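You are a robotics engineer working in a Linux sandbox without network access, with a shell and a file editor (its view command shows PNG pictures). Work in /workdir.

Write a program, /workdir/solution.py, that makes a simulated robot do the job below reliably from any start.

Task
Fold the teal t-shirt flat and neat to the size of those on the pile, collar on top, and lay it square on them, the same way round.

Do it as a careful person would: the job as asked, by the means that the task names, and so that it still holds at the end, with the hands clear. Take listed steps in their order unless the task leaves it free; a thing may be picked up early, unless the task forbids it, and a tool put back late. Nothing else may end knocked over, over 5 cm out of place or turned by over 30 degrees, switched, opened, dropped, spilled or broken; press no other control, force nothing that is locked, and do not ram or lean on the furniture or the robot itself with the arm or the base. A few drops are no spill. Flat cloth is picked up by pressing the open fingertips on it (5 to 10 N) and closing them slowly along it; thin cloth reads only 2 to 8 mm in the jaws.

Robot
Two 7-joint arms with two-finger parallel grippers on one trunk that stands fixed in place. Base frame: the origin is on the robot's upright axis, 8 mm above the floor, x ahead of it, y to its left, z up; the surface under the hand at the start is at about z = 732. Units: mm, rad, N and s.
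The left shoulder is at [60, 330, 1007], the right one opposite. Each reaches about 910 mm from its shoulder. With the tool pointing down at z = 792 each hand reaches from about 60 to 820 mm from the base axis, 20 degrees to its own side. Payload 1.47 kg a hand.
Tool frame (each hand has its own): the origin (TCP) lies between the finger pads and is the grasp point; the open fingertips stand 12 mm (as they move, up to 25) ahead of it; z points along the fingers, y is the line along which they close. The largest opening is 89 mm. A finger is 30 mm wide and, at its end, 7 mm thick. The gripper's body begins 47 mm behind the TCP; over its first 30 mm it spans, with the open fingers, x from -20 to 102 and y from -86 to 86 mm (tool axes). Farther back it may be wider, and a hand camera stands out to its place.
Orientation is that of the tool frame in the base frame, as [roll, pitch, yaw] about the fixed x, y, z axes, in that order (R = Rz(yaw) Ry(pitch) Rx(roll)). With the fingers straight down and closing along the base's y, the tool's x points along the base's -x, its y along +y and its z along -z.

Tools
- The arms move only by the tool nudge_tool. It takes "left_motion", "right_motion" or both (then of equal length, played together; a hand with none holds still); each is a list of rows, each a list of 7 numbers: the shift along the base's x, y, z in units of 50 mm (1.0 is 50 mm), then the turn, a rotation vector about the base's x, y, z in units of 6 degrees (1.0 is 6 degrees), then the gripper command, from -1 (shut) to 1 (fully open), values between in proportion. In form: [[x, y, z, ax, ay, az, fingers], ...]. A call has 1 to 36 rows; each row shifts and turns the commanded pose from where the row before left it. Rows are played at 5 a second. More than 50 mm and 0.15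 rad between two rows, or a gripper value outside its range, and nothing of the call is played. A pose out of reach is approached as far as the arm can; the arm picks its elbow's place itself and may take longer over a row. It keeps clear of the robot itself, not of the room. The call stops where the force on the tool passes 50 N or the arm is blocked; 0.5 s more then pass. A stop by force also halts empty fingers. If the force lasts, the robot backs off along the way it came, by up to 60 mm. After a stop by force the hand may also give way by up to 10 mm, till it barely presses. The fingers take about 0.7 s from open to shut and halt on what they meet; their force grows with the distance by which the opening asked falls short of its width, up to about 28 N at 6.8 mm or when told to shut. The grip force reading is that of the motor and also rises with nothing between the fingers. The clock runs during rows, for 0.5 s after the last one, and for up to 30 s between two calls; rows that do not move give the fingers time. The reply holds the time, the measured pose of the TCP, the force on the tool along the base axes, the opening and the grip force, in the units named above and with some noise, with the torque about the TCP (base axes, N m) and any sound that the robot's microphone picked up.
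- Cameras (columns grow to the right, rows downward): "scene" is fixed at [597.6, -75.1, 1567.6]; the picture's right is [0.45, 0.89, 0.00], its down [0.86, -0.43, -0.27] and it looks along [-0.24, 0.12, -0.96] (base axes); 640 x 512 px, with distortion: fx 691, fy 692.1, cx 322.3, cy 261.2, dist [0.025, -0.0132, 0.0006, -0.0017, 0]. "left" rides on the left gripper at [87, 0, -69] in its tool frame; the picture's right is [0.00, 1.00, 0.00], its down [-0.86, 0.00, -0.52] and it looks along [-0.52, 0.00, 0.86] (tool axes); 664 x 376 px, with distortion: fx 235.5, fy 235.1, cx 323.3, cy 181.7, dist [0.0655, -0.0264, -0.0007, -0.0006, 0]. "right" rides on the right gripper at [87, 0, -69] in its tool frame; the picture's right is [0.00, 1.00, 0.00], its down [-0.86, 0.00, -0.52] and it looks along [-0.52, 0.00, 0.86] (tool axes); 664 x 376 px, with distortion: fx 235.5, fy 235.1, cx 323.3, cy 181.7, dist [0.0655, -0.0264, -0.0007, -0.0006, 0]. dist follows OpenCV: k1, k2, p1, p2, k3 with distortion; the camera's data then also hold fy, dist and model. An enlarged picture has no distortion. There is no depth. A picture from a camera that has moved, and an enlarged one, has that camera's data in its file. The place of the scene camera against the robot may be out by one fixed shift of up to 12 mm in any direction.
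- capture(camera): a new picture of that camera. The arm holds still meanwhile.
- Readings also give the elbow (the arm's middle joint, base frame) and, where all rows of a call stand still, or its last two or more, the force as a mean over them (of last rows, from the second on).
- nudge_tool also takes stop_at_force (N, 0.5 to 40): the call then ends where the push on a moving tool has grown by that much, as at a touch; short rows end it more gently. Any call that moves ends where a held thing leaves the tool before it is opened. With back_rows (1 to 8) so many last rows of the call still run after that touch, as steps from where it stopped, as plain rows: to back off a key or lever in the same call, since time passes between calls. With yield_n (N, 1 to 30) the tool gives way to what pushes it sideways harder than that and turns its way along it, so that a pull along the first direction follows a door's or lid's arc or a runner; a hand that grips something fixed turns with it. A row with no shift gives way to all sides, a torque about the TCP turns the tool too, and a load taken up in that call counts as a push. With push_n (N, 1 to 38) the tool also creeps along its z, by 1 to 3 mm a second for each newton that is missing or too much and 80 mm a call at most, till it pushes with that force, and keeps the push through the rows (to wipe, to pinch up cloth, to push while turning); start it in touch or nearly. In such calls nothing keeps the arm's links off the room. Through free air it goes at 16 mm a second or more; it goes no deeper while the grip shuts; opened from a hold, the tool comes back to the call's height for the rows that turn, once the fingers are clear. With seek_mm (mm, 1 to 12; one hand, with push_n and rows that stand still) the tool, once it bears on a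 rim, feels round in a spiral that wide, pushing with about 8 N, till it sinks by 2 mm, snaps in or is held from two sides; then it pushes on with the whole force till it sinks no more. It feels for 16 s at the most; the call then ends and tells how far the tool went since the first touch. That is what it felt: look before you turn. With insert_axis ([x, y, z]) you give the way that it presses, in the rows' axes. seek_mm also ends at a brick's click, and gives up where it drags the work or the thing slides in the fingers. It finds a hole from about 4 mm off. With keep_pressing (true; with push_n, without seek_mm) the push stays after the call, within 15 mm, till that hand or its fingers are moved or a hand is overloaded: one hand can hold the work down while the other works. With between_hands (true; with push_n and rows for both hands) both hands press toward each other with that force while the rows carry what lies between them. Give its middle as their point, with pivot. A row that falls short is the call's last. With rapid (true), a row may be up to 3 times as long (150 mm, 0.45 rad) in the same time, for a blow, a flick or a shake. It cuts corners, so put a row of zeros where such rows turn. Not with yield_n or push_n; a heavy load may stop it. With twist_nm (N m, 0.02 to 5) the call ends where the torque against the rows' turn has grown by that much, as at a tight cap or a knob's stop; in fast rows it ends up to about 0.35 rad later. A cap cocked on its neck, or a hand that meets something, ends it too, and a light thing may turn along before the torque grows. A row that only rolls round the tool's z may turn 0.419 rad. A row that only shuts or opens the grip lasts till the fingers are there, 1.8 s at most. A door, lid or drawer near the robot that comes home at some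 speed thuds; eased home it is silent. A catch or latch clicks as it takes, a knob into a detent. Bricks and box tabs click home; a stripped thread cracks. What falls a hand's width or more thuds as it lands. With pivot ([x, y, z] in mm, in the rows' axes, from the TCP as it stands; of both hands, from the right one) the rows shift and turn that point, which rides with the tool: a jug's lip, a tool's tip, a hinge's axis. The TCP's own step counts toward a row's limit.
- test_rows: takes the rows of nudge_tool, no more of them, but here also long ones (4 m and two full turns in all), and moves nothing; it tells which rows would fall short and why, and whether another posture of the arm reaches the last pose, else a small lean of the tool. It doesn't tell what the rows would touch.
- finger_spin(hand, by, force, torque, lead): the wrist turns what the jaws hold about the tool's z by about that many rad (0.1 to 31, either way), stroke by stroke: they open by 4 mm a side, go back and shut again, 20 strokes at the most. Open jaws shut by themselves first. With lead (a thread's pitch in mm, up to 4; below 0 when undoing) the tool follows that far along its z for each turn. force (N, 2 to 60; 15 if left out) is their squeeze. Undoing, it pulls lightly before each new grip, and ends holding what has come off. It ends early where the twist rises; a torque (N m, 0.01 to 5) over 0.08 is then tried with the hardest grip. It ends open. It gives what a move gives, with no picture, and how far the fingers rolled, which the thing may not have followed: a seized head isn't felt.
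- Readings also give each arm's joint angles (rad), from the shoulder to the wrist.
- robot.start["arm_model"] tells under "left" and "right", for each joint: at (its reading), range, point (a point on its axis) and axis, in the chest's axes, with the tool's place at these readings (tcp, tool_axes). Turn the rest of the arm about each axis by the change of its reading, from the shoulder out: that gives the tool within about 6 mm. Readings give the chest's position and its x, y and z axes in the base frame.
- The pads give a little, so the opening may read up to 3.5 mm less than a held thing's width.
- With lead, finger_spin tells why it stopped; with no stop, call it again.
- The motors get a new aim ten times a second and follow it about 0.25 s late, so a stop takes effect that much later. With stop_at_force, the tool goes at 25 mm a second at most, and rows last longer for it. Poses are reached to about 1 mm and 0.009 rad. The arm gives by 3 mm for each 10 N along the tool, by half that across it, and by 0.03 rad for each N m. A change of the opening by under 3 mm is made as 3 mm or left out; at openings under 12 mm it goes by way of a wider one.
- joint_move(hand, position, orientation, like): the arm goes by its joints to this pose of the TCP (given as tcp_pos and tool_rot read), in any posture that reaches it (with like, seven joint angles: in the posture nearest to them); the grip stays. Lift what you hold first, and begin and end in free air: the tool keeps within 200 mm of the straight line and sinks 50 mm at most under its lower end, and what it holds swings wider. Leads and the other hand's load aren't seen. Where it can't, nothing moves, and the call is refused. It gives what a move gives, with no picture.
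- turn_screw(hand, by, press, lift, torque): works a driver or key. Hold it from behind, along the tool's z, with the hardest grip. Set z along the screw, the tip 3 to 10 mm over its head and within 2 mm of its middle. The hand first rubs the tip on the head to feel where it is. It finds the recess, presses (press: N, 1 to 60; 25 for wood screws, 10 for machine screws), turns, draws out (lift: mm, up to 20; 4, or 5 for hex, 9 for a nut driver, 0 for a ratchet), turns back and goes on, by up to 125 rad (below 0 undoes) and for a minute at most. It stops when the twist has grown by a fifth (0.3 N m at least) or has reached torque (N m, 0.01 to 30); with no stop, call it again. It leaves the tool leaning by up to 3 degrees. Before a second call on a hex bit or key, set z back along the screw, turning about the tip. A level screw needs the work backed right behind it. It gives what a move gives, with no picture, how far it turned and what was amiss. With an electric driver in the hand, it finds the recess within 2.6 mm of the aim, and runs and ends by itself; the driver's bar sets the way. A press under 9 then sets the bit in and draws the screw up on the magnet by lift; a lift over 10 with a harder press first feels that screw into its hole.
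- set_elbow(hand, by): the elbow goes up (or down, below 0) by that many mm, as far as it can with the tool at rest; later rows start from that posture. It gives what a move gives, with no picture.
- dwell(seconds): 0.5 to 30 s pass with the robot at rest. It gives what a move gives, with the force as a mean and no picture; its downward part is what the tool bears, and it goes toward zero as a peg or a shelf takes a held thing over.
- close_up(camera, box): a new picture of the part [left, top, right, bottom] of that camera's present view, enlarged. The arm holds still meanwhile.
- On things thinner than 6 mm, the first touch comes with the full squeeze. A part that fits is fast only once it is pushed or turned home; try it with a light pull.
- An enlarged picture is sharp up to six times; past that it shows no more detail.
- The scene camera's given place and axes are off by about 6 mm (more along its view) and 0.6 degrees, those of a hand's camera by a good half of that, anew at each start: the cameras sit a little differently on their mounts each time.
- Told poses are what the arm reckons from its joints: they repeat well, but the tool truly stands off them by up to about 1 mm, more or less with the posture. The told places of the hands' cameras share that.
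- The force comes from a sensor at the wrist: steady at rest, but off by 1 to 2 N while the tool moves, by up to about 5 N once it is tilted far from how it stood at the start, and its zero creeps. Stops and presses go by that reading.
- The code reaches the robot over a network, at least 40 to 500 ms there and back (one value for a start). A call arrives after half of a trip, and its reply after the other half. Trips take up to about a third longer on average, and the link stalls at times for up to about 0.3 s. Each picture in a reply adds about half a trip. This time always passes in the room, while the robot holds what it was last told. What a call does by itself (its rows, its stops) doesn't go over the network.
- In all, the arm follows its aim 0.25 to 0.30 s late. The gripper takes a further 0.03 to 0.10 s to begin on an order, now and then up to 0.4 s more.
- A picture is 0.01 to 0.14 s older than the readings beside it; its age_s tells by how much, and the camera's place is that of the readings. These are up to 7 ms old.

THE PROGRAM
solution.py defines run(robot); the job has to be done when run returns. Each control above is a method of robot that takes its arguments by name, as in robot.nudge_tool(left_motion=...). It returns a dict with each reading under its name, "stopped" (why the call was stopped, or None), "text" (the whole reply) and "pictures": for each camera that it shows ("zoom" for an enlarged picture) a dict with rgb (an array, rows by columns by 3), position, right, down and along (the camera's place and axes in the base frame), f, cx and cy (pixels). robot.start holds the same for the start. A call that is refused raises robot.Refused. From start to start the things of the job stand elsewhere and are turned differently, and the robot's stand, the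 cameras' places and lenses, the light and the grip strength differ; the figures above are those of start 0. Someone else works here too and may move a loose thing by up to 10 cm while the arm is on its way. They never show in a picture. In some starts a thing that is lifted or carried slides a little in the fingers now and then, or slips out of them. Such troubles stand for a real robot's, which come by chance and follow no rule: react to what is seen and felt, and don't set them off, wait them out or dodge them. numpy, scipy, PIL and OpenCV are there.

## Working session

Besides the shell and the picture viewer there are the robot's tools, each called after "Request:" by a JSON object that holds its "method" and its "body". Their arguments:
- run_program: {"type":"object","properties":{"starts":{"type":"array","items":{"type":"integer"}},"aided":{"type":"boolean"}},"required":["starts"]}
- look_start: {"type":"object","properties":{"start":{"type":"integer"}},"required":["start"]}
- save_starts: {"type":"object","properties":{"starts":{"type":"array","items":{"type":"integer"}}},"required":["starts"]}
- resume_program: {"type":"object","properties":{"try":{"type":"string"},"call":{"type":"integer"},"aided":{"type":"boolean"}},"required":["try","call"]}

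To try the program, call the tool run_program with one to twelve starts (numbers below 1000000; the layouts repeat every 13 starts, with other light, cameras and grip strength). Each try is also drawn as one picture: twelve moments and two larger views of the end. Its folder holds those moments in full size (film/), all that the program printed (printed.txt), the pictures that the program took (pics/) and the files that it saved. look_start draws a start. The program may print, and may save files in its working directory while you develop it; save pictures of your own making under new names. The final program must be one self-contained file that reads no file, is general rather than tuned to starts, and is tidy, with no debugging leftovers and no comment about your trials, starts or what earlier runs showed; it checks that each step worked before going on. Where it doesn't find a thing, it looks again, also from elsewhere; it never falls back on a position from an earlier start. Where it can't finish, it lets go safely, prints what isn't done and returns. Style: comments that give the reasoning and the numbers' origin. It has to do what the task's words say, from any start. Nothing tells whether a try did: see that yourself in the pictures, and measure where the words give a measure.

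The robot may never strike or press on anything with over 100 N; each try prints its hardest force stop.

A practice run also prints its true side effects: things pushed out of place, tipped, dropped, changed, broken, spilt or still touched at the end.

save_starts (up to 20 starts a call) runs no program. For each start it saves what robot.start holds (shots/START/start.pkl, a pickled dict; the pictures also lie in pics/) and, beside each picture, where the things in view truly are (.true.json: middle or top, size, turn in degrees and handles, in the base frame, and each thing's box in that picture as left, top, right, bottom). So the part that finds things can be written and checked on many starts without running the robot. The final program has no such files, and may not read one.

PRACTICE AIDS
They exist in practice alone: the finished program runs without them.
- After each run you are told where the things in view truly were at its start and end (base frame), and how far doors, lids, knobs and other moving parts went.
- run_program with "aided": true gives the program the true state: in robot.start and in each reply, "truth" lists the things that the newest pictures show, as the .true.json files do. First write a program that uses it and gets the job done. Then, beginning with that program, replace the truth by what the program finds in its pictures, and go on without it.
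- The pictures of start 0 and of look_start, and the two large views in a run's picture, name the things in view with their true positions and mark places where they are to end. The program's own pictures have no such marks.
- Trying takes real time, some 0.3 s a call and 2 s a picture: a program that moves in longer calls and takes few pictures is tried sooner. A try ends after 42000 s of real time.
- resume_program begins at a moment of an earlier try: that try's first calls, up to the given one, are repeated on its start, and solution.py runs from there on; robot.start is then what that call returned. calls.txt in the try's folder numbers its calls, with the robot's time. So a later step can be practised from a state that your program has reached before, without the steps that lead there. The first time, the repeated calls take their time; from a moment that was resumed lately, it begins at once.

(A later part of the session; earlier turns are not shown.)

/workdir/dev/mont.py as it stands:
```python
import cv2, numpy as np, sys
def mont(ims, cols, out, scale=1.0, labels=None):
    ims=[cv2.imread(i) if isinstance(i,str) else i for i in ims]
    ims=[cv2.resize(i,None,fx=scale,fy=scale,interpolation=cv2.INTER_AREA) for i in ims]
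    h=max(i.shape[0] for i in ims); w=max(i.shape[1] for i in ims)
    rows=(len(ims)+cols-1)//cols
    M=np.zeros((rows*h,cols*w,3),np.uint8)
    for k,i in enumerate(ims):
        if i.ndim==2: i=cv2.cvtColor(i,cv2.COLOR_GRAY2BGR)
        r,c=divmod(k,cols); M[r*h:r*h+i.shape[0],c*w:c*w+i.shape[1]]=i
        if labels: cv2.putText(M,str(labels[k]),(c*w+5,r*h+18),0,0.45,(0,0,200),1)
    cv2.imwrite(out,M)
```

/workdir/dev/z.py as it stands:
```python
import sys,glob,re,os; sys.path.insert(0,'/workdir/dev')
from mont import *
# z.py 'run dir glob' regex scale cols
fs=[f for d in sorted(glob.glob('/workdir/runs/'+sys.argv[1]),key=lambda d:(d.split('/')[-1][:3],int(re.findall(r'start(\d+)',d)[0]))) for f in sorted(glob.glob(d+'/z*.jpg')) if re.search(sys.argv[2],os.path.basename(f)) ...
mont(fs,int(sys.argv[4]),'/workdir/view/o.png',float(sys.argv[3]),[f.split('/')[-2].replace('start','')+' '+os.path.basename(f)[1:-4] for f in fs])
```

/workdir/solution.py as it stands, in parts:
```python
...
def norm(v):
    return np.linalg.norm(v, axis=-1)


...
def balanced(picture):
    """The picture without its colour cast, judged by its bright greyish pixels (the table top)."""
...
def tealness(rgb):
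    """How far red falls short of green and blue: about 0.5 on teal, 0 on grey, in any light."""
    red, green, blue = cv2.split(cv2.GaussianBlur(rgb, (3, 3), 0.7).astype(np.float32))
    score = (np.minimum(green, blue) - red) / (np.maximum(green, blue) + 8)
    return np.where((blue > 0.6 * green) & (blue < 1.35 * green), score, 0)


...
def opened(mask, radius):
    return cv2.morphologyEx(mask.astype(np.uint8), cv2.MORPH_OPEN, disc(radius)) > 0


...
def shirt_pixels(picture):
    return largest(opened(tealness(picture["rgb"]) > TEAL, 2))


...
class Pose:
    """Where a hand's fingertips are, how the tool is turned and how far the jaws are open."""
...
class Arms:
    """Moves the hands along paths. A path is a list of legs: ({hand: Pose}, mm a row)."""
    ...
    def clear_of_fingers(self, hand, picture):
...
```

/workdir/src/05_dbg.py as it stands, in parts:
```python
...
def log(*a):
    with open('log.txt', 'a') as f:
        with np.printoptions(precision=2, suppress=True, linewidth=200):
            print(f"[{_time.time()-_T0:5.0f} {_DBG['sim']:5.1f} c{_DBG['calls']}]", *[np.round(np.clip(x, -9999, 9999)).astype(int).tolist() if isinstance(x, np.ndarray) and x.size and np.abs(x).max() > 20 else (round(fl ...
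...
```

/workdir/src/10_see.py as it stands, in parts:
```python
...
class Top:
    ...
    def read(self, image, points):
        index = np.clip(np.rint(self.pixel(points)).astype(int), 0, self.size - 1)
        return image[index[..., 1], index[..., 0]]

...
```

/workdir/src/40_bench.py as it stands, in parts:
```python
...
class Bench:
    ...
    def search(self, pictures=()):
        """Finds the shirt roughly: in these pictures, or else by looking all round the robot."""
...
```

View /workdir/view/o.png

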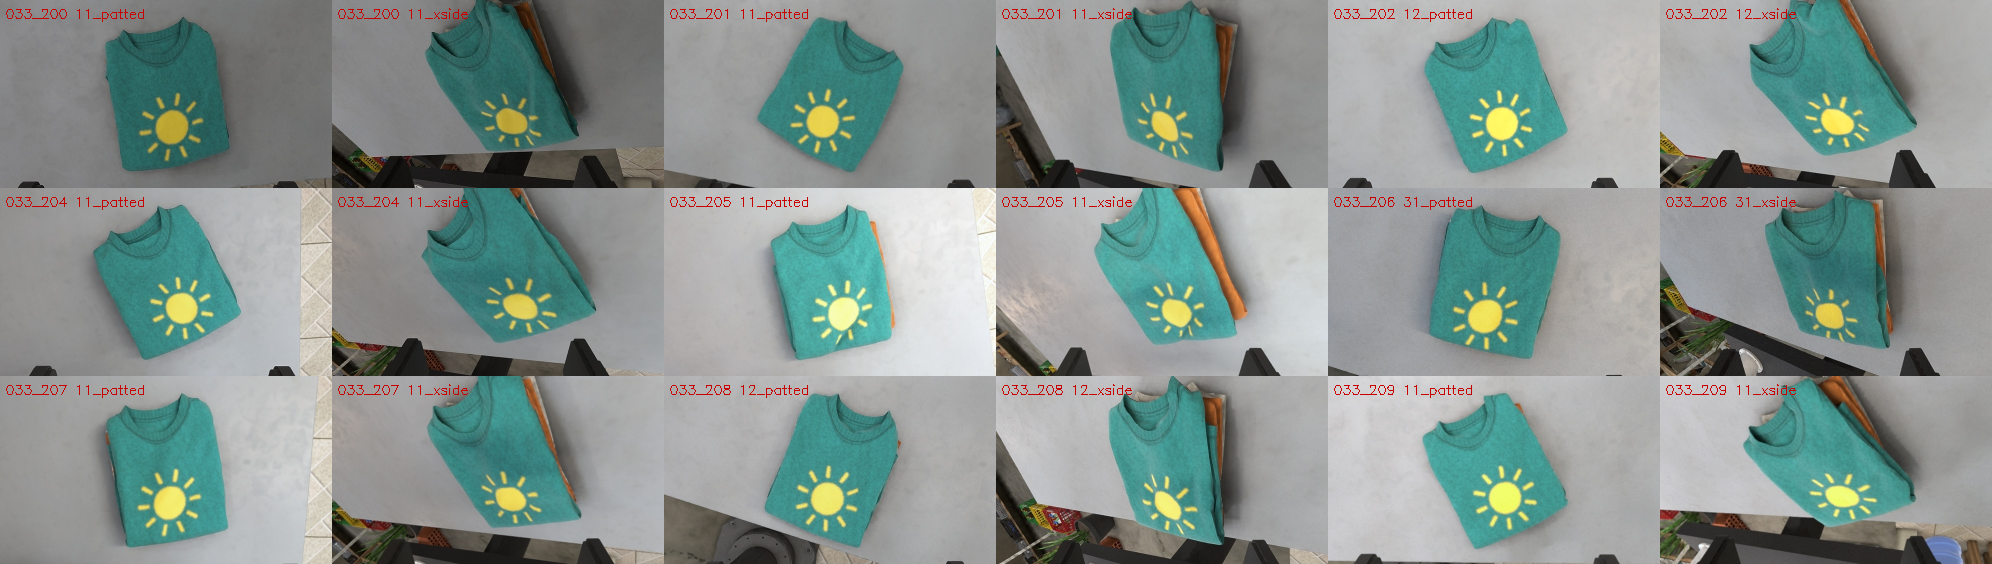

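```bash
cd /workdir && for s in 200 201 202 204 205 206 207 208 209 211; do echo -n "$s: "; grep -h "\] look" runs/033_start$s/log.txt | awk '{printf "%s:%d ", substr($(NF-3),1,2), $(NF-1)}'; echo; done; python3 dev/z.py '033_start211' '.' 0.36 8
```

```text
200: he:0 co:0 co:0 sh:0 si:0 si:0 ha:3164 sp:2960 pl:3032 pa:3008 
201: he:0 co:0 co:0 sh:0 si:0 si:0 ha:3400 sp:2936 pl:2872 pa:2780 
202: he:0 co:0 co:0 sh:0 si:0 si:0 ag:0 ag:3404 sp:2976 pl:2784 pa:2672 
204: he:0 co:2516 co:0 sh:0 si:0 si:0 ha:4080 sp:3240 pl:2296 pa:2284 
205: he:0 co:0 co:0 sh:0 si:0 si:0 ha:2980 sp:2720 pl:1144 pa:396 re:484 fe:0 co:1952 co:0 co:0 co:0 sh:0 ag:0 ag:0 si:0 ha:3216 re:3256 co:44 co:0 sh:0 si:0 si:0 ha:3132 
206: he:0 co:0 co:0 sh:0 sh:0 si:0 si:0 re:0 co:2996 co:0 sh:0 br:0 sh:0 si:0 si:0 re:0 co:0 co:868 co:0 co:0 sh:0 br:0 sh:0 si:0 si:0 si:0 ha:3340 sp:3452 pl:2584 pa:2700 
207: he:0 co:0 co:0 sh:0 si:0 si:0 ha:3172 sp:2932 pl:2368 pa:2320 
208: he:0 co:0 co:0 sh:0 sh:0 si:0 si:0 ha:2884 sp:2496 pl:2360 pa:2216 
209: he:0 co:0 co:0 sh:0 si:0 si:0 ha:2316 sp:2428 pl:2416 pa:2260 
211: he:0 co:0 co:0 sh:0 si:0 si:0 ag:0 ag:0 ag:3048 sp:2344 pl:576 re:372 co:2468 co:0 sh:0 si:0 ag:0 ag:0 ha:2572 sp:2472 ag:2724 ag:2676 pl:316 re:324 co:1396 co:0 co:2208 sh:0 co:0 sh:0 si:0 si:0 
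```

View /workdir/view/o.png

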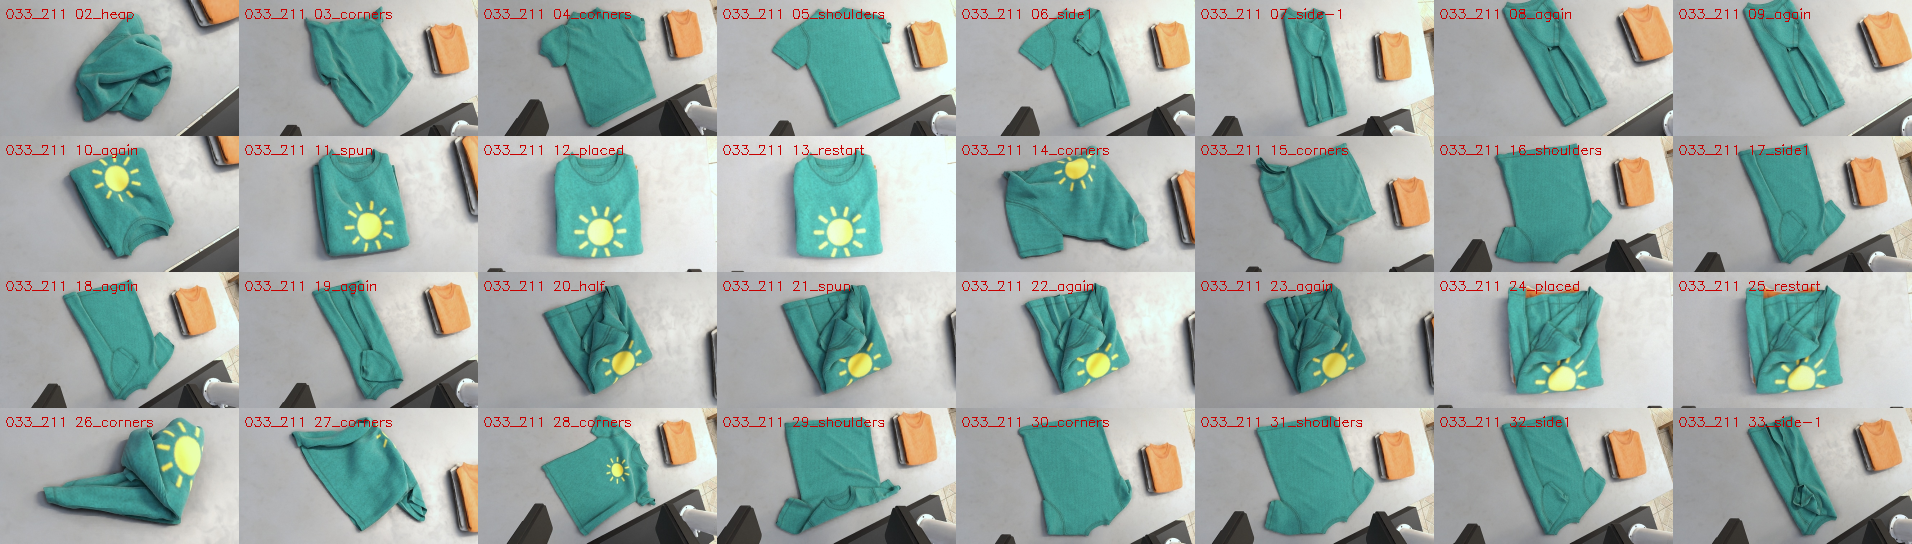

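```bash
cd /workdir && grep -n -B22 -A6 "setback stopped" runs/033_start211/log.txt | grep -v "  ! $" | cut -c1-260; echo; awk '/\] half /{n++} n==4' runs/033_start211/log.txt | head -16 | grep -v "  ! $" | cut -c1-200
```

```text
289-[ 3790 315.4 c167]    ! left hand out of reach, approached as far as the arm can: row 6 (row 6: joint 1 at its end (1 is at the shoulder); short by 36.0 mm and 0.035 rad)
290-[ 3791 316.6 c168]   r 13 [318, -237, 813] w 28.3 F [ 0.3 -0.1  0.1] q [-0.7 -0.9  1.1  2.8  0.9  1.  -0.3] SHORT [-27, -24, 66] 0.01
291-[ 3791 316.6 c168]   l 13 [578, -99, 859] w 32.4 F [-0.6  0.1 -0.7] q [ 3.1 -1.3 -1.6  1.4 -1.5  1.5  1.3] SHORT [-47, 34, 110] 0.04
292-[ 3791 316.6 c168]    ! left hand out of reach, approached as far as the arm can: row 2 (row 2: joint 1 at its end (1 is at the shoulder); short by 36.0 mm and 0.017 rad)
293-[ 3792 317.8 c169]   r 23 [343, -227, 771] w 28.3 F [0.1 0.3 0.3] q [-0.9 -0.7  1.4  2.8  1.   0.8 -0.3] SHORT [-1, -14, 24] 0.01
294-[ 3792 317.8 c169]   l 23 [579, -99, 857] w 32.4 F [-0.7 -0.2 -0.6] q [ 3.1 -1.3 -1.6  1.4 -1.5  1.5  1.3] SHORT [-46, 34, 108] 0.04
295-[ 3792 317.8 c169]    ! left hand out of reach, approached as far as the arm can: row 3 (row 3: joint 1 at its end (1 is at the shoulder); short by 7.0 mm and 0.0 rad)
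296-[ 3806 319.8 c170]   r 14 [344, -225, 750] w 26.0 F [-1.8  0.9  9.2] q [-1.  -0.6  1.5  2.8  1.   0.7 -0.3] SHORT [ -0.08 -12.42   3.5 ] 0.01
297-[ 3806 319.8 c170]   l 14 [580, -99, 857] w 32.4 F [-0.6  0.  -0.6] q [ 3.1 -1.3 -1.6  1.4 -1.5  1.5  1.3] SHORT [-45, 35, 107] 0.04
298-[ 3806 319.8 c170]    ! left hand out of reach, approached as far as the arm can: row 4 (row 4: joint 1 at its end (1 is at the shoulder); short by 17.0 mm and 0.0 rad)
299-[ 3820 321.4 c171]   r 11 [345, -222, 750] w 18.4 F [-1.1  2.4 14.9] q [-1.  -0.6  1.5  2.8  1.   0.7 -0.3] SHORT [ 0.95 -9.19  3.3 ] 0.01
300-[ 3820 321.4 c171]   l 11 [580, -99, 856] w 28.3 F [-0.5 -0.1 -0.8] q [ 3.1 -1.3 -1.6  1.4 -1.5  1.5  1.3] SHORT [-45, 35, 106] 0.04
301-[ 3820 321.4 c171]    ! left hand out of reach, approached as far as the arm can: row 2 (row 2: joint 1 at its end (1 is at the shoulder); short by 17.0 mm and 0.0 rad)
302-[ 3832 323.1 c172]   r 10 [346, -218, 750] w 12.0 F [-1, 4, 22] q [-1.  -0.6  1.5  2.8  1.   0.7 -0.3]
303-[ 3832 323.1 c172]   l 10 [580, -99, 855] w 25.3 F [-0.5  0.  -0.7] q [ 3.1 -1.3 -1.6  1.4 -1.5  1.5  1.3] SHORT [-45, 34, 106] 0.05
304-[ 3832 323.1 c172]    ! left hand out of reach, approached as far as the arm can: row 2 (row 2: joint 1 at its end (1 is at the shoulder); short by 16.0 mm and 0.0 rad)
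305-[ 3846 324.7 c173]   r 9 [345, -216, 750] w 6.9 F [-5, 2, 41] q [-1.  -0.6  1.5  2.7  1.   0.7 -0.3]
306-[ 3846 324.7 c173]   l 9 [580, -99, 854] w 22.3 F [-0.3 -0.1 -1.1] q [ 3.1 -1.3 -1.6  1.4 -1.5  1.5  1.3] SHORT [-45, 35, 105] 0.05
307-[ 3846 324.7 c173]    ! left hand out of reach, approached as far as the arm can: row 2 (row 2: joint 1 at its end (1 is at the shoulder); short by 16.0 mm and 0.0 rad)
308-[ 3854 325.6 c174]   r 8 [345, -217, 750] w 2.1 F [-1.1  0.5  5.3] q [-1.  -0.6  1.5  2.8  1.   0.7 -0.3]
309-[ 3854 325.6 c174]   l 8 [580, -100, 856] w 19.1 F [-0.9 -0.6 -0.6] q [ 3.1 -1.3 -1.6  1.4 -1.6  1.5  1.3] SHORT [-45, 34, 107] 0.05
310-[ 3854 325.6 c174]    ! left hand out of reach, approached as far as the arm can: row 2 (row 2: joint 1 at its end (1 is at the shoulder); short by 10.0 mm and 0.017 rad) / stops so far: 1, the hardest at 61 N / stopped in row 2 (right hand): the force on 
311:[ 3854 325.6 c174] setback stopped in row 2 (right hand): the force on the tool passed its limit at 61 N (the readings are from after the stop); the commanded pose is now the measured one
312-[ 3862 328.0 c175]   l 8 [554, -76, 927] w 35.2 F [-0.3  0.  -0.9] q [ 3.  -1.2 -1.5  1.5 -1.4  1.6  1.3]
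313-[ 3862 328.0 c175]   r 8 [264, -249, 928] w 35.2 F [0.2 0.2 0.1] q [-0.5 -1.2  0.6  2.8  0.6  1.5 -0.2]
314-[ 3862 328.0 c175]    ! stops so far: 1, the hardest at 61 N
315-[ 3864 330.5 c176]   l 5 [392, 143, 1144] w 88.8 F [-0.6 -0.9 -2.4] q [ 2.1 -1.5 -0.6  2.3 -1.2  1.7  1.1]
316-[ 3864 330.5 c176]   r 5 [390, -195, 1147] w 88.8 F [0.3 0.5 1.5] q [-0.4 -1.   0.3  2.4  0.8  1.3 -0.5]
317-[ 3864 330.5 c176]    ! stops so far: 1, the hardest at 61 N

[ 3951 349.5 c188] half 429.69 0 [array([ 67., 413.]), array([-67., 419.])]
[ 3952 349.5 c189] grips 1.29 [('left', 68, 0, 0), ('right', -68, 0, 0)]
[ 3977 354.8 c190]   l 18 [289, 91, 751] w 1.6 F [-3.6  1.7 14.3] q [-0.7 -0.8  1.6  2.7  1.1  0.9  1.2]
[ 3977 354.8 c190]   r 18 [283, -42, 752] w 3.9 F [-3.2 -1.5 15. ] q [-0.7 -0.7  1.7  2.6  1.   0.8  1.4]
[ 3977 354.8 c190]    ! stops so far: 1, the hardest at 61 N
[ 4034 360.0 c191]   l 19 [679, 91, 764] w 0.0 F [-0.4  0.  -0.3] q [-2.2 -1.1  2.1  1.2  0.9  1.2  1.1]
[ 4034 360.0 c191]   r 19 [685, -43, 765] w 3.9 F [-0.3  0.1  0.9] q [-2.2 -1.2  2.2  1.   0.9  1.3  1.3]
[ 4034 360.0 c191]    ! stops so far: 1, the hardest at 61 N
[ 4056 364.9 c192]   l 17 [524, 188, 1150] w 88.3 F [-0.9 -0.8 -2.3] q [-0.7 -0.6  0.6  2.1  0.9  1.1 -0.4]
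[ 4056 364.9 c192]   r 17 [525, -144, 1149] w 88.8 F [0.1 0.7 1.6] q [-0.6 -0.5  0.6  2.1  0.9  1.1 -0.4]
[ 4056 364.9 c192]    ! stops so far: 1, the hardest at 61 N
[ 4057 364.9 c194] look half 37012.0 2572.0 True
[ 4058 364.9 c195] pile moved? 0.0 0.0
[ 4058 364.9 c195] size [189, 213] 3.77 2572.0 0.92
[ 4070 369.2 c197]   l 8 [597, 15, 766] w 88.3 F [-0.5  0.1  0. ] q [-0.   0.9  0.8  1.5 -0.7  1.   0.6]
[ 4070 369.2 c197]   r 8 [420, -354, 1149] w 88.8 F [0.  0.3 1. ] q [-0.8 -0.7  0.4  2.1  0.4  1.4 -0.4]
```

```bash
cd /workdir && cat > dev/hw.py <<'E'
import sys,glob,re
for f in sorted(glob.glob(f'/workdir/runs/{sys.argv[1]}/log.txt')):
    L=open(f).read().split('\n'); o=[]
    for i,l in enumerate(L):
        if re.search(r'\] '+sys.argv[2]+' ',l) and not re.search(r'\] '+sys.argv[2]+' ',L[i+1]):
            w=[];g=''
            for m in L[i+1:i+40]:
                if '] grips' in m: g=re.sub(r"[' ]|eft|ight",'',m.split('[',2)[2])[:-1]
                if '] look' in m: break
                x=re.search(r'\]   ([lr]) \d+ \[.*?\] w ([\d.]+) F \[(.*?)\]',m)
                if x and float(x[2])<12: w.append(x[1]+x[2]+'/%d'%float(x[3].replace(',',' ').split()[2]))
            if g: o.append(g+' '+' '.join(w[:4]))
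    print(f.split('/')[-2].replace('start',''),' | '.join(o))
E
python3 dev/hw.py '03[23]_*' half; python3 dev/z.py '033_start206' '.' 0.36 8
```

```text
032_0 (r,58,30,29),(l,-55,36,36) r5.6/5 l2.8/4 r2.8/2 l2.8/0
032_101 (r,16,24,23),(l,-27,47,53) r1.6/4 l3.1/5 r2.0/0 l3.1/0
032_14 (r,66,41,42),(l,-69,29,29) r2.7/4 l2.1/4 r2.7/0 l2.1/-1
032_21 
032_27 (r,65,41,42),(l,-70,24,23) r3.5/4 l2.8/5 r3.5/1 l2.8/1
032_29 (l,77,0,0),(r,-80,-6,17) l3.2/12 r4.1/12 l3.2/2 r3.2/1
032_34 (l,88,0,3),(r,-91,0,15) l3.5/13 r4.5/14 l3.2/2 r3.5/2
032_48 
032_62 (r,66,48,48),(l,-47,42,42) r0.0/7 l3.2/3 | (r,45,30,29),(l,-47,41,42) r4.5/5 l3.2/3 r4.0/1 l3.2/0
032_7 (r,63,35,36),(l,-72,35,36) r3.2/6 l2.4/1 r3.2/0 l2.4/0 | (l,91,0,6),(r,-88,0,12) l3.6/12 r6.0/13 l1.6/0 r3.2/2
032_75 (r,-102,-11,12),(l,-80,29,29) r3.1/7 l2.3/5 r2.1/0 l2.3/0
032_88 
033_200 (r,68,29,29),(l,112,-18,18) r1.9/5 l3.2/5 r1.9/0 l3.2/0
033_201 (r,87,42,41),(l,87,0,0) r3.2/5 l2.9/6 r3.2/1 l2.3/0
033_202 (r,74,42,41),(l,96,-12,12) r0.0/9 l3.3/5 | (r,51,30,29),(l,95,-18,17) r3.0/6 l4.1/7 r3.0/5 l4.1/1
033_203 
033_204 (r,48,35,36),(l,-66,48,48) r3.1/4 l2.4/6 r3.1/1 l2.4/0
033_205 (r,78,36,36),(l,-35,42,42) r3.6/6 l3.6/6 r3.1/0 l3.1/2 | (r,-99,-18,17),(l,-55,42,42) r2.9/6 l3.1/5 r2.9/1 l3.1/2 | (r,-101,-12,12),(l,-57,41,42) r4.1/6 l3.1/5 r3.6/1 l3.1/2
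033_206 (l,90,0,0),(r,-67,-6,18) l4.4/13 r4.8/9 l3.6/1 r4.4/1
033_207 (r,69,35,36),(l,-66,36,36) r2.9/4 l4.9/5 r2.9/2 l4.9/2
033_208 (r,79,41,42),(l,-56,30,29) r2.0/6 l3.5/5 r2.0/0 l3.5/1
033_209 (r,69,47,48),(l,-66,24,23) r2.7/6 l2.7/6 r2.7/2 l2.1/0
033_210 
033_211 (r,-91,0,0),(l,88,0,0) r0.0/8 l1.6/5 | (r,-90,0,0),(l,89,-6,5) r2.1/7 l0.5/6 | (r,-90,0,0),(l,89,-11,12) r3.7/7 l2.8/5 r3.7/2 l2.3/0 | (l,68,0,0),(r,-68,0,0) l1.6/14 r3.9/15 l0.0/0 r3.9/0
```

View /workdir/view/o.png

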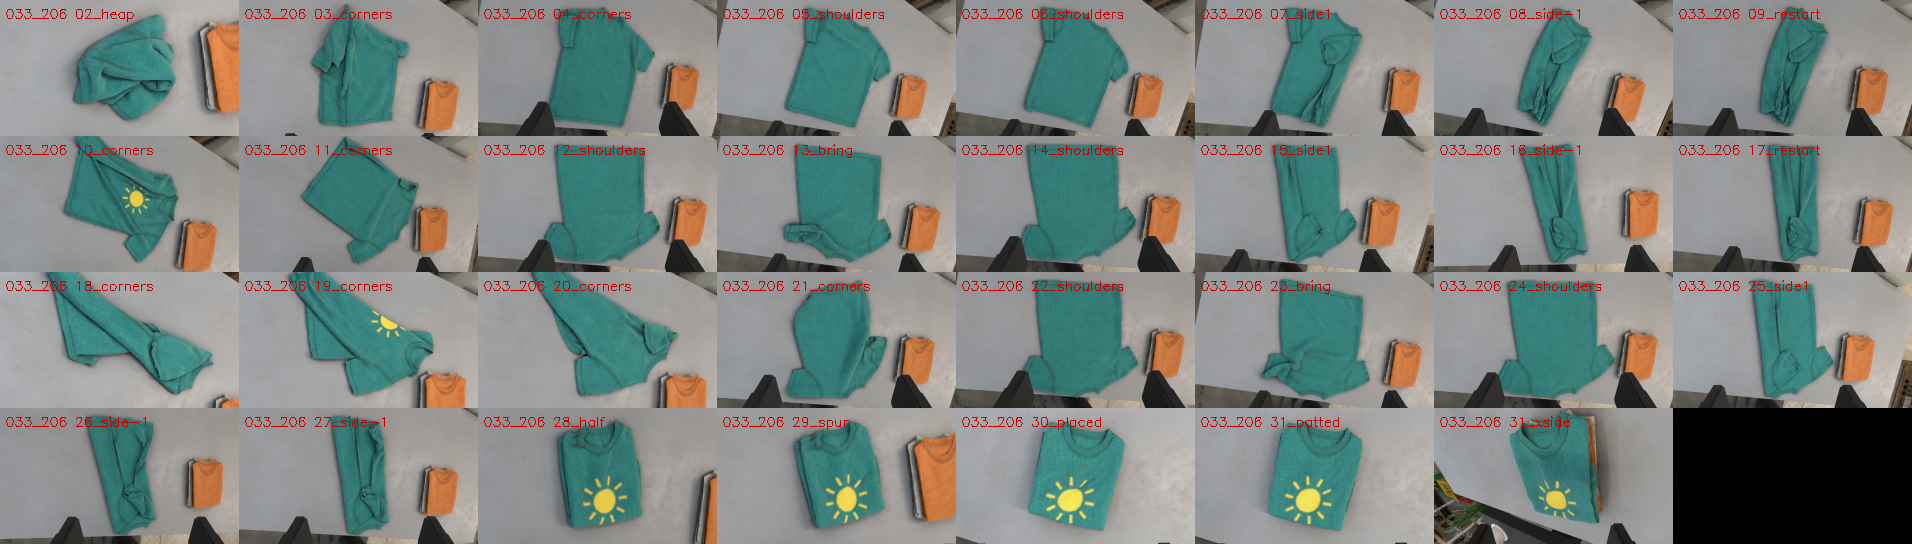

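```bash
cd /workdir && grep -H "out of reach, appr" runs/029_*/log.txt runs/03[23]_*/log.txt | sed -E 's/runs\///; s/\/log.txt:\[ *[0-9]+ +[0-9.]+//; s/ +! / /; s/hand out of reach, approached as far as the arm can: //; s/\(1 is at the shoulder\)//' | cut -c1-150 | grep -v "211 c1[67]"; python3 dev/hw.py '033_*' side | sed -E 's/\([^ ]*\) //g; s/\/-?[0-9]+//g'; python3 dev/z.py '033_start205' '.' 0.36 8
```

```text
029_start1 c64] left row 7 (row 7: the arm would meet the other arm; short by 2.0 mm and 0.122 rad)
029_start1 c65] left row 2 (row 2: the arm would meet the other arm; short by 19.0 mm and 0.105 rad)
029_start10 c49] left row 5 (row 5: the arm would meet the other arm; short by 2.0 mm and 0.122 rad)
029_start10 c50] left row 2 (row 2: the arm would meet the other arm; short by 12.0 mm and 0.122 rad)
029_start10 c51] left row 4 (row 4: the arm would meet the other arm; short by 32.0 mm and 0.14 rad)
029_start23 c32] right row 24 (row 24: the arm is stretched; short by 7.0 mm and 0.105 rad)
029_start23 c67] left row 4 (row 4: the arm is stretched; short by 4.0 mm and 0.0 rad)
029_start23 c68] left row 2 (row 2: the arm is stretched; short by 8.0 mm and 0.07 rad)
029_start23 c69] left row 3 (row 3: the arm is stretched; short by 9.0 mm and 0.052 rad)
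029_start23 c96] right row 22 (row 22: the arm is stretched; short by 10.0 mm and 0.0 rad)
029_start23 c97] right row 2 (row 2: the arm is stretched; short by 6.0 mm and 0.052 rad)
029_start23 c98] right row 2 (row 2: the arm is stretched; short by 10.0 mm and 0.07 rad)
029_start23 c109] right row 22 (row 22: the arm is stretched; short by 3.0 mm and 0.017 rad)
029_start23 c152] left row 4 (row 4: the arm is stretched; short by 5.0 mm and 0.017 rad)
029_start23 c153] left row 2 (row 2: the arm is stretched; short by 14.0 mm and 0.122 rad)
029_start23 c154] left row 2 (row 2: the arm is stretched; short by 10.0 mm and 0.052 rad)
029_start36 c49] left row 5 (row 5: the arm would meet the other arm; short by 2.0 mm and 0.122 rad)
029_start36 c50] left row 5 (row 5: the arm would meet the other arm; short by 6.0 mm and 0.07 rad)
029_start36 c51] left row 2 (row 2: the arm would meet the other arm; short by 46.0 mm and 0.105 rad)
029_start36 c60] left row 4 (row 4: the arm would meet the other arm; short by 7.0 mm and 0.035 rad)
029_start49 c32] right row 24 (row 24: the arm is stretched; short by 10.0 mm and 0.14 rad)
029_start49 c33] right row 4 (row 4: the arm is stretched; short by 16.0 mm and 0.105 rad)
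029_start49 c71] left row 27 (row 27: the arm would meet the other arm; short by 42.0 mm and 0.0 rad)
029_start49 c72] left row 2 (row 2: the arm would meet the other arm; short by 40.0 mm and 0.07 rad)
029_start49 c74] left row 2 (row 2: the arm would meet the other arm; short by 24.0 mm and 0.0 rad) / stops so far: 1
029_start49 c123] right row 20 (row 20: the arm is stretched; short by 11.0 mm and 0.0 rad) / stops so far: 1
029_start49 c124] right row 2 (row 2: the arm is stretched; short by 11.0 mm and 0.105 rad) / stops so far: 1
029_start49 c125] right row 2 (row 2: the arm is stretched; short by 9.0 mm and 0.052 rad) / stops so far: 1
029_start49 c136] right row 24 (row 24: the arm is stretched; short by 5.0 mm and 0.017 rad) / stops so far: 1
029_start49 c156] left row 27 (row 27: the arm would meet the other arm; short by 17.0 mm and 0.0 rad) / stops so far: 1
029_start49 c167] right row 22 (row 22: the arm is stretched; short by 3.0 mm and 0.017 rad) / stops so far: 1
029_start49 c183] right row 17 (row 17: joint 6 at its end ; short by 20.0 mm and 0.035 rad) / stops so far: 1
029_start5 c49] left row 6 (row 6: the arm would meet the other arm; short by 2.0 mm and 0.122 rad)
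029_start5 c50] left row 4 (row 4: the arm would meet the other arm; short by 13.0 mm and 0.122 rad)
029_start5 c51] left row 3 (row 3: the arm would meet the other arm; short by 45.0 mm and 0.087 rad)
029_start8 c42] left row 25 (row 25: the arm is stretched; short by 7.0 mm and 0.017 rad)
032_start101 c32] right row 23 (row 23: the arm is stretched; short by 8.0 mm and 0.105 rad)
032_start101 c33] right row 4 (row 4: the arm is stretched; short by 17.0 mm and 0.122 rad)
032_start101 c139] left row 5 (row 5: the arm is stretched; short by 4.0 mm and 0.035 rad)
032_start101 c140] left row 4 (row 4: the arm is stretched; short by 9.0 mm and 0.052 rad)
032_start14 c55] left row 10 (row 10: the arm would meet the other arm; short by 14.0 mm and 0.0 rad)
032_start34 c86] right row 21 (row 21: the arm is stretched; short by 12.0 mm and 0.087 rad)
032_start34 c87] right row 4 (row 4: the arm is stretched; short by 18.0 mm and 0.087 rad)
032_start34 c117] right row 24 (row 24: the arm is stretched; short by 3.0 mm and 0.035 rad)
032_start34 c118] right row 5 (row 5: the arm is stretched; short by 18.0 mm and 0.087 rad)
032_start34 c234] right row 23 (row 23: the arm is stretched; short by 7.0 mm and 0.0 rad)
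032_start34 c235] right row 2 (row 2: the arm is stretched; short by 14.0 mm and 0.105 rad)
032_start34 c236] left row 1 (row 1: the arm is stretched; short by 5.0 mm and 0.017 rad)
032_start34 c237] right row 1 (row 1: the arm is stretched; short by 8.0 mm and 0.035 rad)
032_start48 c55] left row 5 (row 5: the arm would meet the other arm; short by 2.0 mm and 0.105 rad)
032_start48 c56] left row 3 (row 3: the arm would meet the other arm; short by 9.0 mm and 0.087 rad)
032_start48 c57] left row 2 (row 2: the arm would meet the other arm; short by 27.0 mm and 0.087 rad)
032_start48 c65] left row 4 (row 4: the arm would meet the other arm; short by 9.0 mm and 0.035 rad)
032_start48 c66] right row 3 (row 3: the arm would meet the other arm; short by 2.0 mm and 0.122 rad)
032_start48 c67] left row 5 (row 5: the arm would meet the other arm; short by 13.0 mm and 0.0 rad)
032_start48 c68] left row 2 (row 2: the arm would meet the other arm; short by 67.0 mm and 0.07 rad) / right hand out of reach, approached as far as t
032_start48 c69] right row 1 (row 1: the arm would meet the other arm; short by 68.0 mm and 0.14 rad)
032_start48 c70] right row 1 (row 1: the arm would meet the other arm; short by 50.0 mm and 0.105 rad)
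032_start48 c130] left row 5 (row 5: the arm would meet the other arm; short by 2.0 mm and 0.122 rad)
032_start48 c131] left row 4 (row 4: the arm would meet the other arm; short by 4.0 mm and 0.035 rad)
032_start48 c132] left row 2 (row 2: the arm would meet the other arm; short by 24.0 mm and 0.07 rad)
032_start62 c55] left row 6 (row 6: the arm would meet the other arm; short by 1.0 mm and 0.07 rad)
032_start62 c56] left row 3 (row 3: the arm would meet the other arm; short by 12.0 mm and 0.087 rad)
032_start62 c57] left row 2 (row 2: the arm would meet the other arm; short by 13.0 mm and 0.035 rad)
032_start62 c65] right row 5 (row 5: the arm would meet the other arm; short by 1.0 mm and 0.087 rad)
032_start62 c66] right row 2 (row 2: the arm would meet the other arm; short by 10.0 mm and 0.105 rad)
032_start62 c67] right row 4 (row 4: the arm would meet the other arm; short by 17.0 mm and 0.07 rad)
032_start75 c68] left row 7 (row 7: the arm would meet the robot's body; short by 9.0 mm and 0.0 rad)
032_start88 c32] right row 23 (row 23: the arm is stretched; short by 7.0 mm and 0.0 rad)
032_start88 c62] right row 23 (row 23: the arm is stretched; short by 13.0 mm and 0.017 rad)
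032_start88 c101] left row 4 (row 4: the arm is stretched; short by 13.0 mm and 0.0 rad)
032_start88 c102] left row 2 (row 2: the arm is stretched; short by 9.0 mm and 0.07 rad)
032_start88 c103] left row 4 (row 4: the arm is stretched; short by 16.0 mm and 0.07 rad)
032_start88 c128] left row 17 (row 17: the arm is stretched; short by 8.0 mm and 0.0 rad)
032_start88 c129] left row 2 (row 2: the arm is stretched; short by 11.0 mm and 0.017 rad)
032_start88 c130] left row 2 (row 2: the arm is stretched; short by 4.0 mm and 0.07 rad)
032_start88 c149] right row 26 (row 26: the arm is stretched; short by 6.0 mm and 0.07 rad)
032_start88 c197] left row 5 (row 5: the arm is stretched; short by 3.0 mm and 0.035 rad)
032_start88 c198] left row 4 (row 4: the arm is stretched; short by 9.0 mm and 0.052 rad)
033_start202 c49] left row 6 (row 6: the arm would meet the other arm; short by 2.0 mm and 0.122 rad)
033_start202 c50] left row 2 (row 2: the arm would meet the other arm; short by 11.0 mm and 0.087 rad)
033_start202 c51] left row 3 (row 3: the arm would meet the other arm; short by 30.0 mm and 0.105 rad)
033_start204 c49] left row 5 (row 5: the arm would meet the other arm; short by 2.0 mm and 0.122 rad)
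033_start204 c50] left row 3 (row 3: the arm would meet the other arm; short by 4.0 mm and 0.052 rad)
033_start204 c51] left row 2 (row 2: the arm would meet the other arm; short by 47.0 mm and 0.14 rad)
033_start204 c59] right row 6 (row 6: the arm would meet the other arm; short by 1.0 mm and 0.105 rad)
033_start205 c49] left row 8 (row 8: the arm would meet the other arm; short by 2.0 mm and 0.122 rad)
033_start205 c50] left row 2 (row 2: the arm would meet the other arm; short by 17.0 mm and 0.07 rad)
033_start205 c51] left row 3 (row 3: the arm would meet the other arm; short by 39.0 mm and 0.052 rad)
033_start205 c60] right row 5 (row 5: the arm would meet the other arm; short by 2.0 mm and 0.087 rad)
033_start205 c245] left row 5 (row 5: the arm would meet the other arm; short by 2.0 mm and 0.087 rad)
033_start205 c246] left row 5 (row 5: the arm would meet the other arm; short by 11.0 mm and 0.122 rad)
033_start205 c247] left row 2 (row 2: the arm would meet the other arm; short by 17.0 mm and 0.052 rad)
033_start205 c256] right row 6 (row 6: the arm would meet the other arm; short by 2.0 mm and 0.122 rad)
033_start205 c257] right row 2 (row 2: the arm would meet the other arm; short by 13.0 mm and 0.105 rad)
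033_start205 c258] left row 3 (row 3: the arm would meet the other arm; short by 11.0 mm and 0.0 rad) / right hand out of reach, approached as far as 
033_start205 c259] right row 1 (row 1: the arm would meet the other arm; short by 70.0 mm and 0.227 rad)
033_start205 c260] right row 1 (row 1: the arm would meet the other arm; short by 61.0 mm and 0.087 rad)
033_start207 c49] left row 8 (row 8: the arm would meet the other arm; short by 2.0 mm and 0.105 rad)
033_start207 c50] left row 2 (row 2: the arm would meet the other arm; short by 6.0 mm and 0.017 rad)
033_start209 c48] left row 8 (row 8: the arm would meet the other arm; short by 2.0 mm and 0.122 rad)
033_start209 c49] left row 2 (row 2: the arm would meet the other arm; short by 14.0 mm and 0.035 rad)
033_start211 c269] left row 23 (row 23: the arm would meet the robot's body; short by 10.0 mm and 0.0 rad) / stops so far: 1, the hardest at 61 N
033_200 r3.2 l2.4 r2.7 l2.4 | l2.4 r2.4 l2.4 r2.4
033_201 l2.0 r2.3 l2.0 r2.3 | l2.3 r2.3 l2.0 r2.0
033_202 r3.3 l3.7 r3.3 l3.7 | l1.9 r2.2 l1.9 r2.2
033_203 
033_204 r2.4 l2.8 r2.4 l2.8 | l2.4 r2.4 l2.4 r2.4
033_205 r1.9 l2.4 r1.9 l2.4 | l2.4 r1.9 l2.4 r1.9 | r0.0 l2.4 | r1.9 l3.1 r1.9 l2.9 | l2.4 r2.4 l2.4 r2.4 | r1.9 l2.4 r1.9 l2.4 | l2.4 r2.4 l2.4 r2.4
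033_206 l2.9 r2.9 l2.9 r2.9 | l2.1 r4.0 l2.1 r4.4 | r2.1 l2.5 r2.1 l2.5 | r2.1 l2.9 r1.5 l2.9 | r2.5 l2.5 r2.5 l2.5 | l2.5 l2.5 | l2.5 l2.5 | l2.5 l2.5 | l3.2 l3.2
033_207 r2.3 l2.3 r2.3 l2.3 | l2.3 r2.3 l2.3 r2.3
033_208 r2.3 l2.3 r2.3 l2.3 | l3.5 r2.9 l3.5 r2.9
033_209 r2.7 l2.7 r2.7 l2.7 | l2.7 r2.1 l2.7 r2.1
033_210 
033_211 r2.8 l2.3 r2.8 l2.3 | l2.8 r3.2 l2.8 r3.2 | l2.3 l2.3 | l2.3 l2.3 | r6.9 r2.1 | r2.3 l2.8 r2.3 l2.8 | r2.1 l2.1 r2.1 l2.1 | l2.1 r2.8 l2.1 r2.8
```

View /workdir/view/o.png

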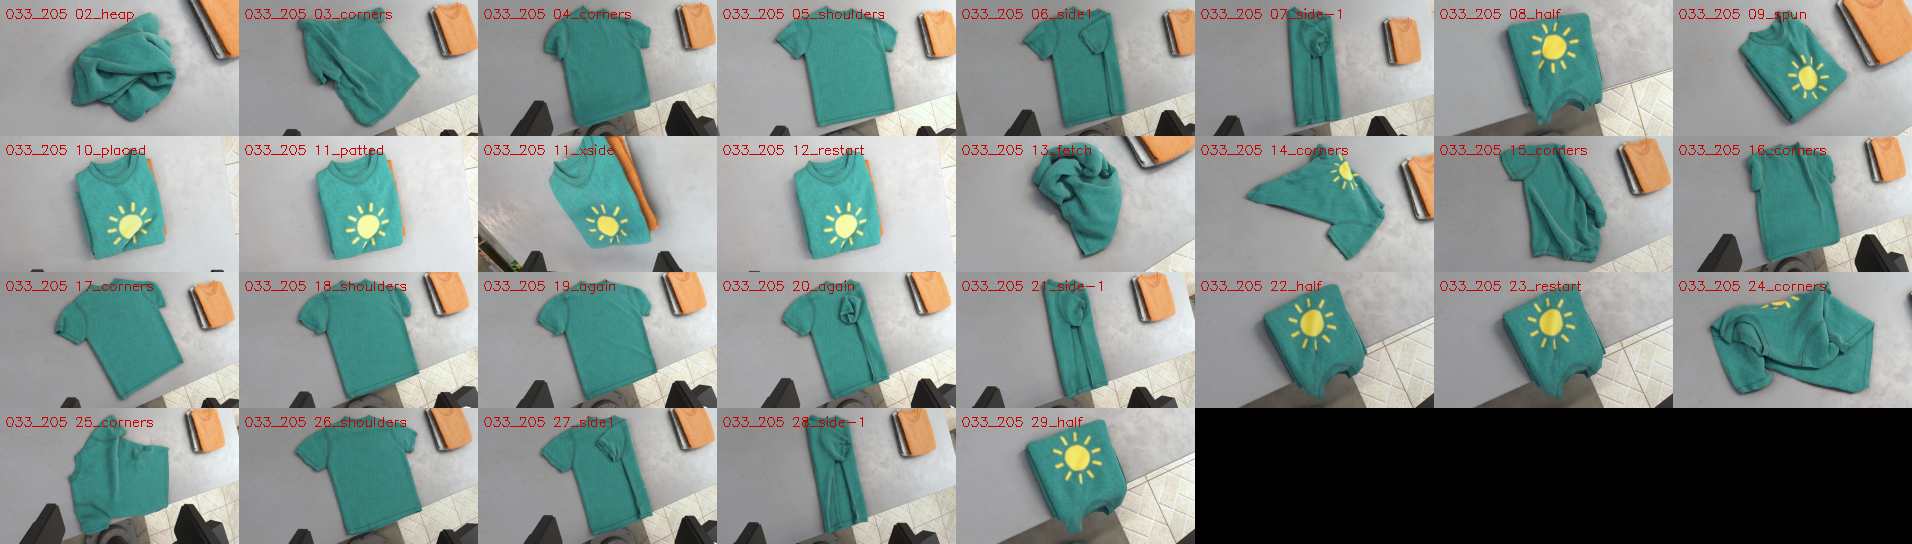

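```bash
cd /workdir && cat > dev/ld.py <<'E'
import sys,glob,re,pickle,numpy as np,os,json,cv2
sys.path.insert(0,'/workdir'); os.chdir('/tmp')
import solution as S
def load(f):
    j=json.load(open(f[:-4]+'.json')); j={k:(np.array(v) if isinstance(v,list) else v) for k,v in j.items()}
    j['rgb']=cv2.imread(f)[...,::-1].copy(); p=S.balanced(j)
    R=np.array([p['right'],p['down'],p['along']]).T@np.array([[0,1,0],[-.857,0,-.515],[-.515,0,.857]])
    class A: measured=staticmethod(lambda h:S.Pose(p['position']+R@(S.TIP-S.LENS),R,89))
    return dict(p,clear=S.Arms.clear_of_fingers(A,'left',p))
def looks(runs,names):
    for D in sorted(glob.glob('/workdir/runs/'+runs),key=lambda d:(d.split('/')[-1][:3],int(re.findall(r'start(\d+)',d)[0]))):
        P=[(f,json.load(open(f[:-4]+'.json'))) for f in sorted(glob.glob(D+'/pics/*.png')) if re.search('left|right',f[-12:])]
        T=[float(m[1]) for m in re.finditer(r'\[ *\d+ +([\d.]+) c\d+\] look ',open(D+'/log.txt').read())]
        for f,t in zip(sorted(glob.glob(D+'/s[0-9]*.pkl')),T):
            d=pickle.load(open(f,'rb'))
            if not re.search(names,d['name']): continue
            ps={}
            for g,j in P:
                tt=j.get('time_s',j.get('time'))
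                if t-1.2<tt<t+0.06 and j['f']<260: ps[g[-8:]]=g
            if not ps: continue
            c=d['origin']+450; on=S.norm(c-d['pile'][0])<80
            fs=sorted(ps.values())[-1 if on else 0:]
            d.update(tag=D.split('/')[-1].replace('start','')+' '+f[-6:-4]+d['name'][:5],c=c,zz=d['z']+on*d['pile_height']+(4 if d['name'] in('shoulders','corners') else 8))
            yield d,[load(g) for g in fs]
E
cat runs/033_start211/pics/$(ls runs/033_start211/pics | grep json | sed -n 12p) | head -c 600; cat > /tmp/p.py <<'E'
import sys; sys.path.insert(0,'/workdir/dev')
from ld import *
for d,ps in looks('033_*','placed|spun'):
    p=ps[-1]; m=S.shirt_pixels(p); t=S.tealness(p['rgb']); hole=S.opened(S.ndimage.binary_fill_holes(m)&~m,3)
    if not hole.any(): continue
    y=np.median(p['rgb'][hole],0); print(d['tag'],len(ps),np.median(p['rgb'][m],0),np.percentile(t[m],[5,50]).round(2),y,round((y[1]-y[2])/(y[1]+8),2))
E
python3 /tmp/p.py
```

```text
{"position": [409.4, 206.6, 1268.5], "right": [-0.3484, -0.8834, 0.3132], "down": [-0.9363, 0.3437, -0.0721], "along": [-0.044, -0.3184, -0.947], "f": 409.8, "cx": 355.0, "cy": 263.3, "age_s": 0.083}Traceback (most recent call last):
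  File "/tmp/p.py", line 3, in <module>
    for d,ps in looks('033_*','placed|spun'):
                ~~~~~^^^^^^^^^^^^^^^^^^^^^^^
  File "/workdir/dev/ld.py", line 20, in looks
    if t-1.2<tt<t+0.06 and j['f']<260: ps[g[-8:]]=g
       ^^^^^^^^^^^^^^^
TypeError: '<' not supported between instances of 'float' and 'NoneType'
```

```bash
cd /workdir && ls runs/033_start200/pics | grep png | tr '\n' ' '; echo; grep "\] look" runs/033_start200/log.txt | cut -c1-40; sed -n 8,22p runs/033_start200/calls.txt | cut -c1-100
```

```text
000_left.png 000_right.png 000_scene.png 004_left.png 005_right.png 011_right.png 018_left.png 019_right.png 020_zoom.png 032_left.png 033_right.png 034_zoom.png 046_left.png 047_right.png 048_zoom.png 057_left.png 058_right.png 059_zoom.png 065_left.png 066_right.png 067_zoom.png 074_left.png 075_right.png 076_zoom.png 083_left.png 084_right.png 085_zoom.png 093_right.png 095_left.png 096_right.png 097_zoom.png 102_right.png 107_right.png 108_zoom.png 115_right.png 116_zoom.png 118_right.png 119_zoom.png 
[   31  26.9 c15] look heap 33392.0 0.0 
[  728  56.5 c25] look corners 110680.0 
[ 1023  80.7 c36] look corners 136812.0 
[ 1233  99.5 c44] look shoulders 145324.
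[ 1343 113.5 c51] look side1 107524.0 0.
[ 1476 127.1 c58] look side-1 76496.0 0.
[ 1746 143.5 c65] look half 40648.0 3164
[ 2113 163.2 c76] look spun 40408.0 2960
[ 2672 184.1 c85] look placed 39644.0 30
[ 2989 204.6 c91] look patted 40720.0 30
8 16.9 s nudge_tool
9 17.0 s capture
10 19.2 s nudge_tool
11 23.1 s nudge_tool
12 24.6 s nudge_tool
13 26.9 s nudge_tool
14 27.1 s capture
15 27.3 s capture
16 27.5 s close_up
17 28.3 s test_rows
18 31.7 s nudge_tool
19 33.9 s nudge_tool
20 41.6 s nudge_tool
21 45.5 s nudge_tool
22 48.5 s nudge_tool
```

```bash
cd /workdir && python3 - <<'E'
s=open('dev/ld.py').read()
s=s[:s.index('def looks')]+'''def looks(runs,names):
    th=lambda f:cv2.resize(cv2.imread(f),(24,16),interpolation=cv2.INTER_AREA).astype(float)
    for D in sorted(glob.glob('/workdir/runs/'+runs),key=lambda d:(d.split('/')[-1][:3],int(re.findall(r'start(\\d+)',d)[0]))):
        Z=sorted(glob.glob(D+'/pics/*zoom.png')); ZT=[th(z) for z in Z]
        for f in sorted(glob.glob(D+'/s[0-9]*.pkl')):
            d=pickle.load(open(f,'rb'))
            if not re.search(names,d['name']): continue
            me=th(f"{D}/z{f[-6:-4]}_{d['name']}.jpg"); e=[np.abs(me-z).mean() for z in ZT]
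            if min(e)>3: continue
            n=int(os.path.basename(Z[int(np.argmin(e))])[:3])
            c=d['origin']+450; on=S.norm(c-d['pile'][0])<80
            fs=[g for k in (2,1) for g in glob.glob(f'{D}/pics/{n-k:03d}_[lr]*.png')][-1 if on else 0:]
            d.update(tag=D.split('/')[-1].replace('start','')+' '+f[-6:-4]+d['name'][:5],c=c,zz=d['z']+on*d['pile_height']+(4 if d['name'] in('shoulders','corners') else 8))
            if fs: yield d,[load(g) for g in fs]
'''
open('dev/ld.py','w').write(s)
E
python3 /tmp/p.py
```

```text
033_202 10spun 2 [ 73. 161. 155.] [0.29 0.49] [247. 254. 128.] 0.48
033_202 11place 1 [ 66. 149. 143.] [0.31 0.49] [229.5 228.  119. ] 0.46
033_205 10place 1 [ 73. 163. 157.] [0.31 0.49] [225. 241. 146.] 0.38
```

```bash
cd /workdir && sed -i 's/cv2.resize(cv2.imread(f),(24,16)/cv2.resize(cv2.imread(f,0),(24,16)/; s/if min(e)>3/if min(e)>5/' dev/ld.py && python3 /tmp/p.py
```

```text
033_202 10spun 2 [ 73. 161. 155.] [0.29 0.49] [247. 254. 128.] 0.48
033_202 11place 1 [ 66. 149. 143.] [0.31 0.49] [229.5 228.  119. ] 0.46
033_205 09spun 1 [ 64. 138. 131.] [0.29 0.47] [175. 190. 107.] 0.42
033_205 10place 1 [ 73. 163. 157.] [0.31 0.49] [225. 241. 146.] 0.38
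033_207 10place 1 [ 62. 141. 136.] [0.3 0.5] [194.5 201.  112. ] 0.43
```

```bash
cd /workdir && python3 - <<'E'
import cv2,glob
for f in sorted(glob.glob('runs/033_start200/z*.jpg'))[:4]+sorted(glob.glob('runs/033_start200/pics/*zoom.png'))[:4]+['runs/033_start200/pics/107_right.png']: print(f,cv2.imread(f).shape,cv2.imread(f).mean((0,1)).round())
import sys; sys.path.insert(0,'dev')
from ld import *
for d,ps in looks('033_start200','.'): print(d['tag'],len(ps))
E
```

```text
runs/033_start200/z02_heap.jpg (377, 664, 3) [127. 134. 129.]
runs/033_start200/z03_corners.jpg (377, 664, 3) [130. 134. 121.]
runs/033_start200/z04_corners.jpg (377, 664, 3) [125. 130. 115.]
runs/033_start200/z05_shoulders.jpg (377, 664, 3) [124. 128. 113.]
runs/033_start200/pics/020_zoom.png (377, 664, 3) [122. 134. 135.]
runs/033_start200/pics/034_zoom.png (377, 664, 3) [124. 134. 127.]
runs/033_start200/pics/048_zoom.png (377, 664, 3) [120. 129. 121.]
runs/033_start200/pics/059_zoom.png (377, 664, 3) [119. 128. 118.]
runs/033_start200/pics/107_right.png (376, 664, 3) [ 90. 101. 108.]
033_200 02heap 2
033_200 03corne 2
033_200 04corne 2
033_200 05shoul 2
033_200 06side1 2
033_200 07side- 2
033_200 08half 2
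033_200 09spun 2
033_200 10place 1
033_200 11patte 1
```

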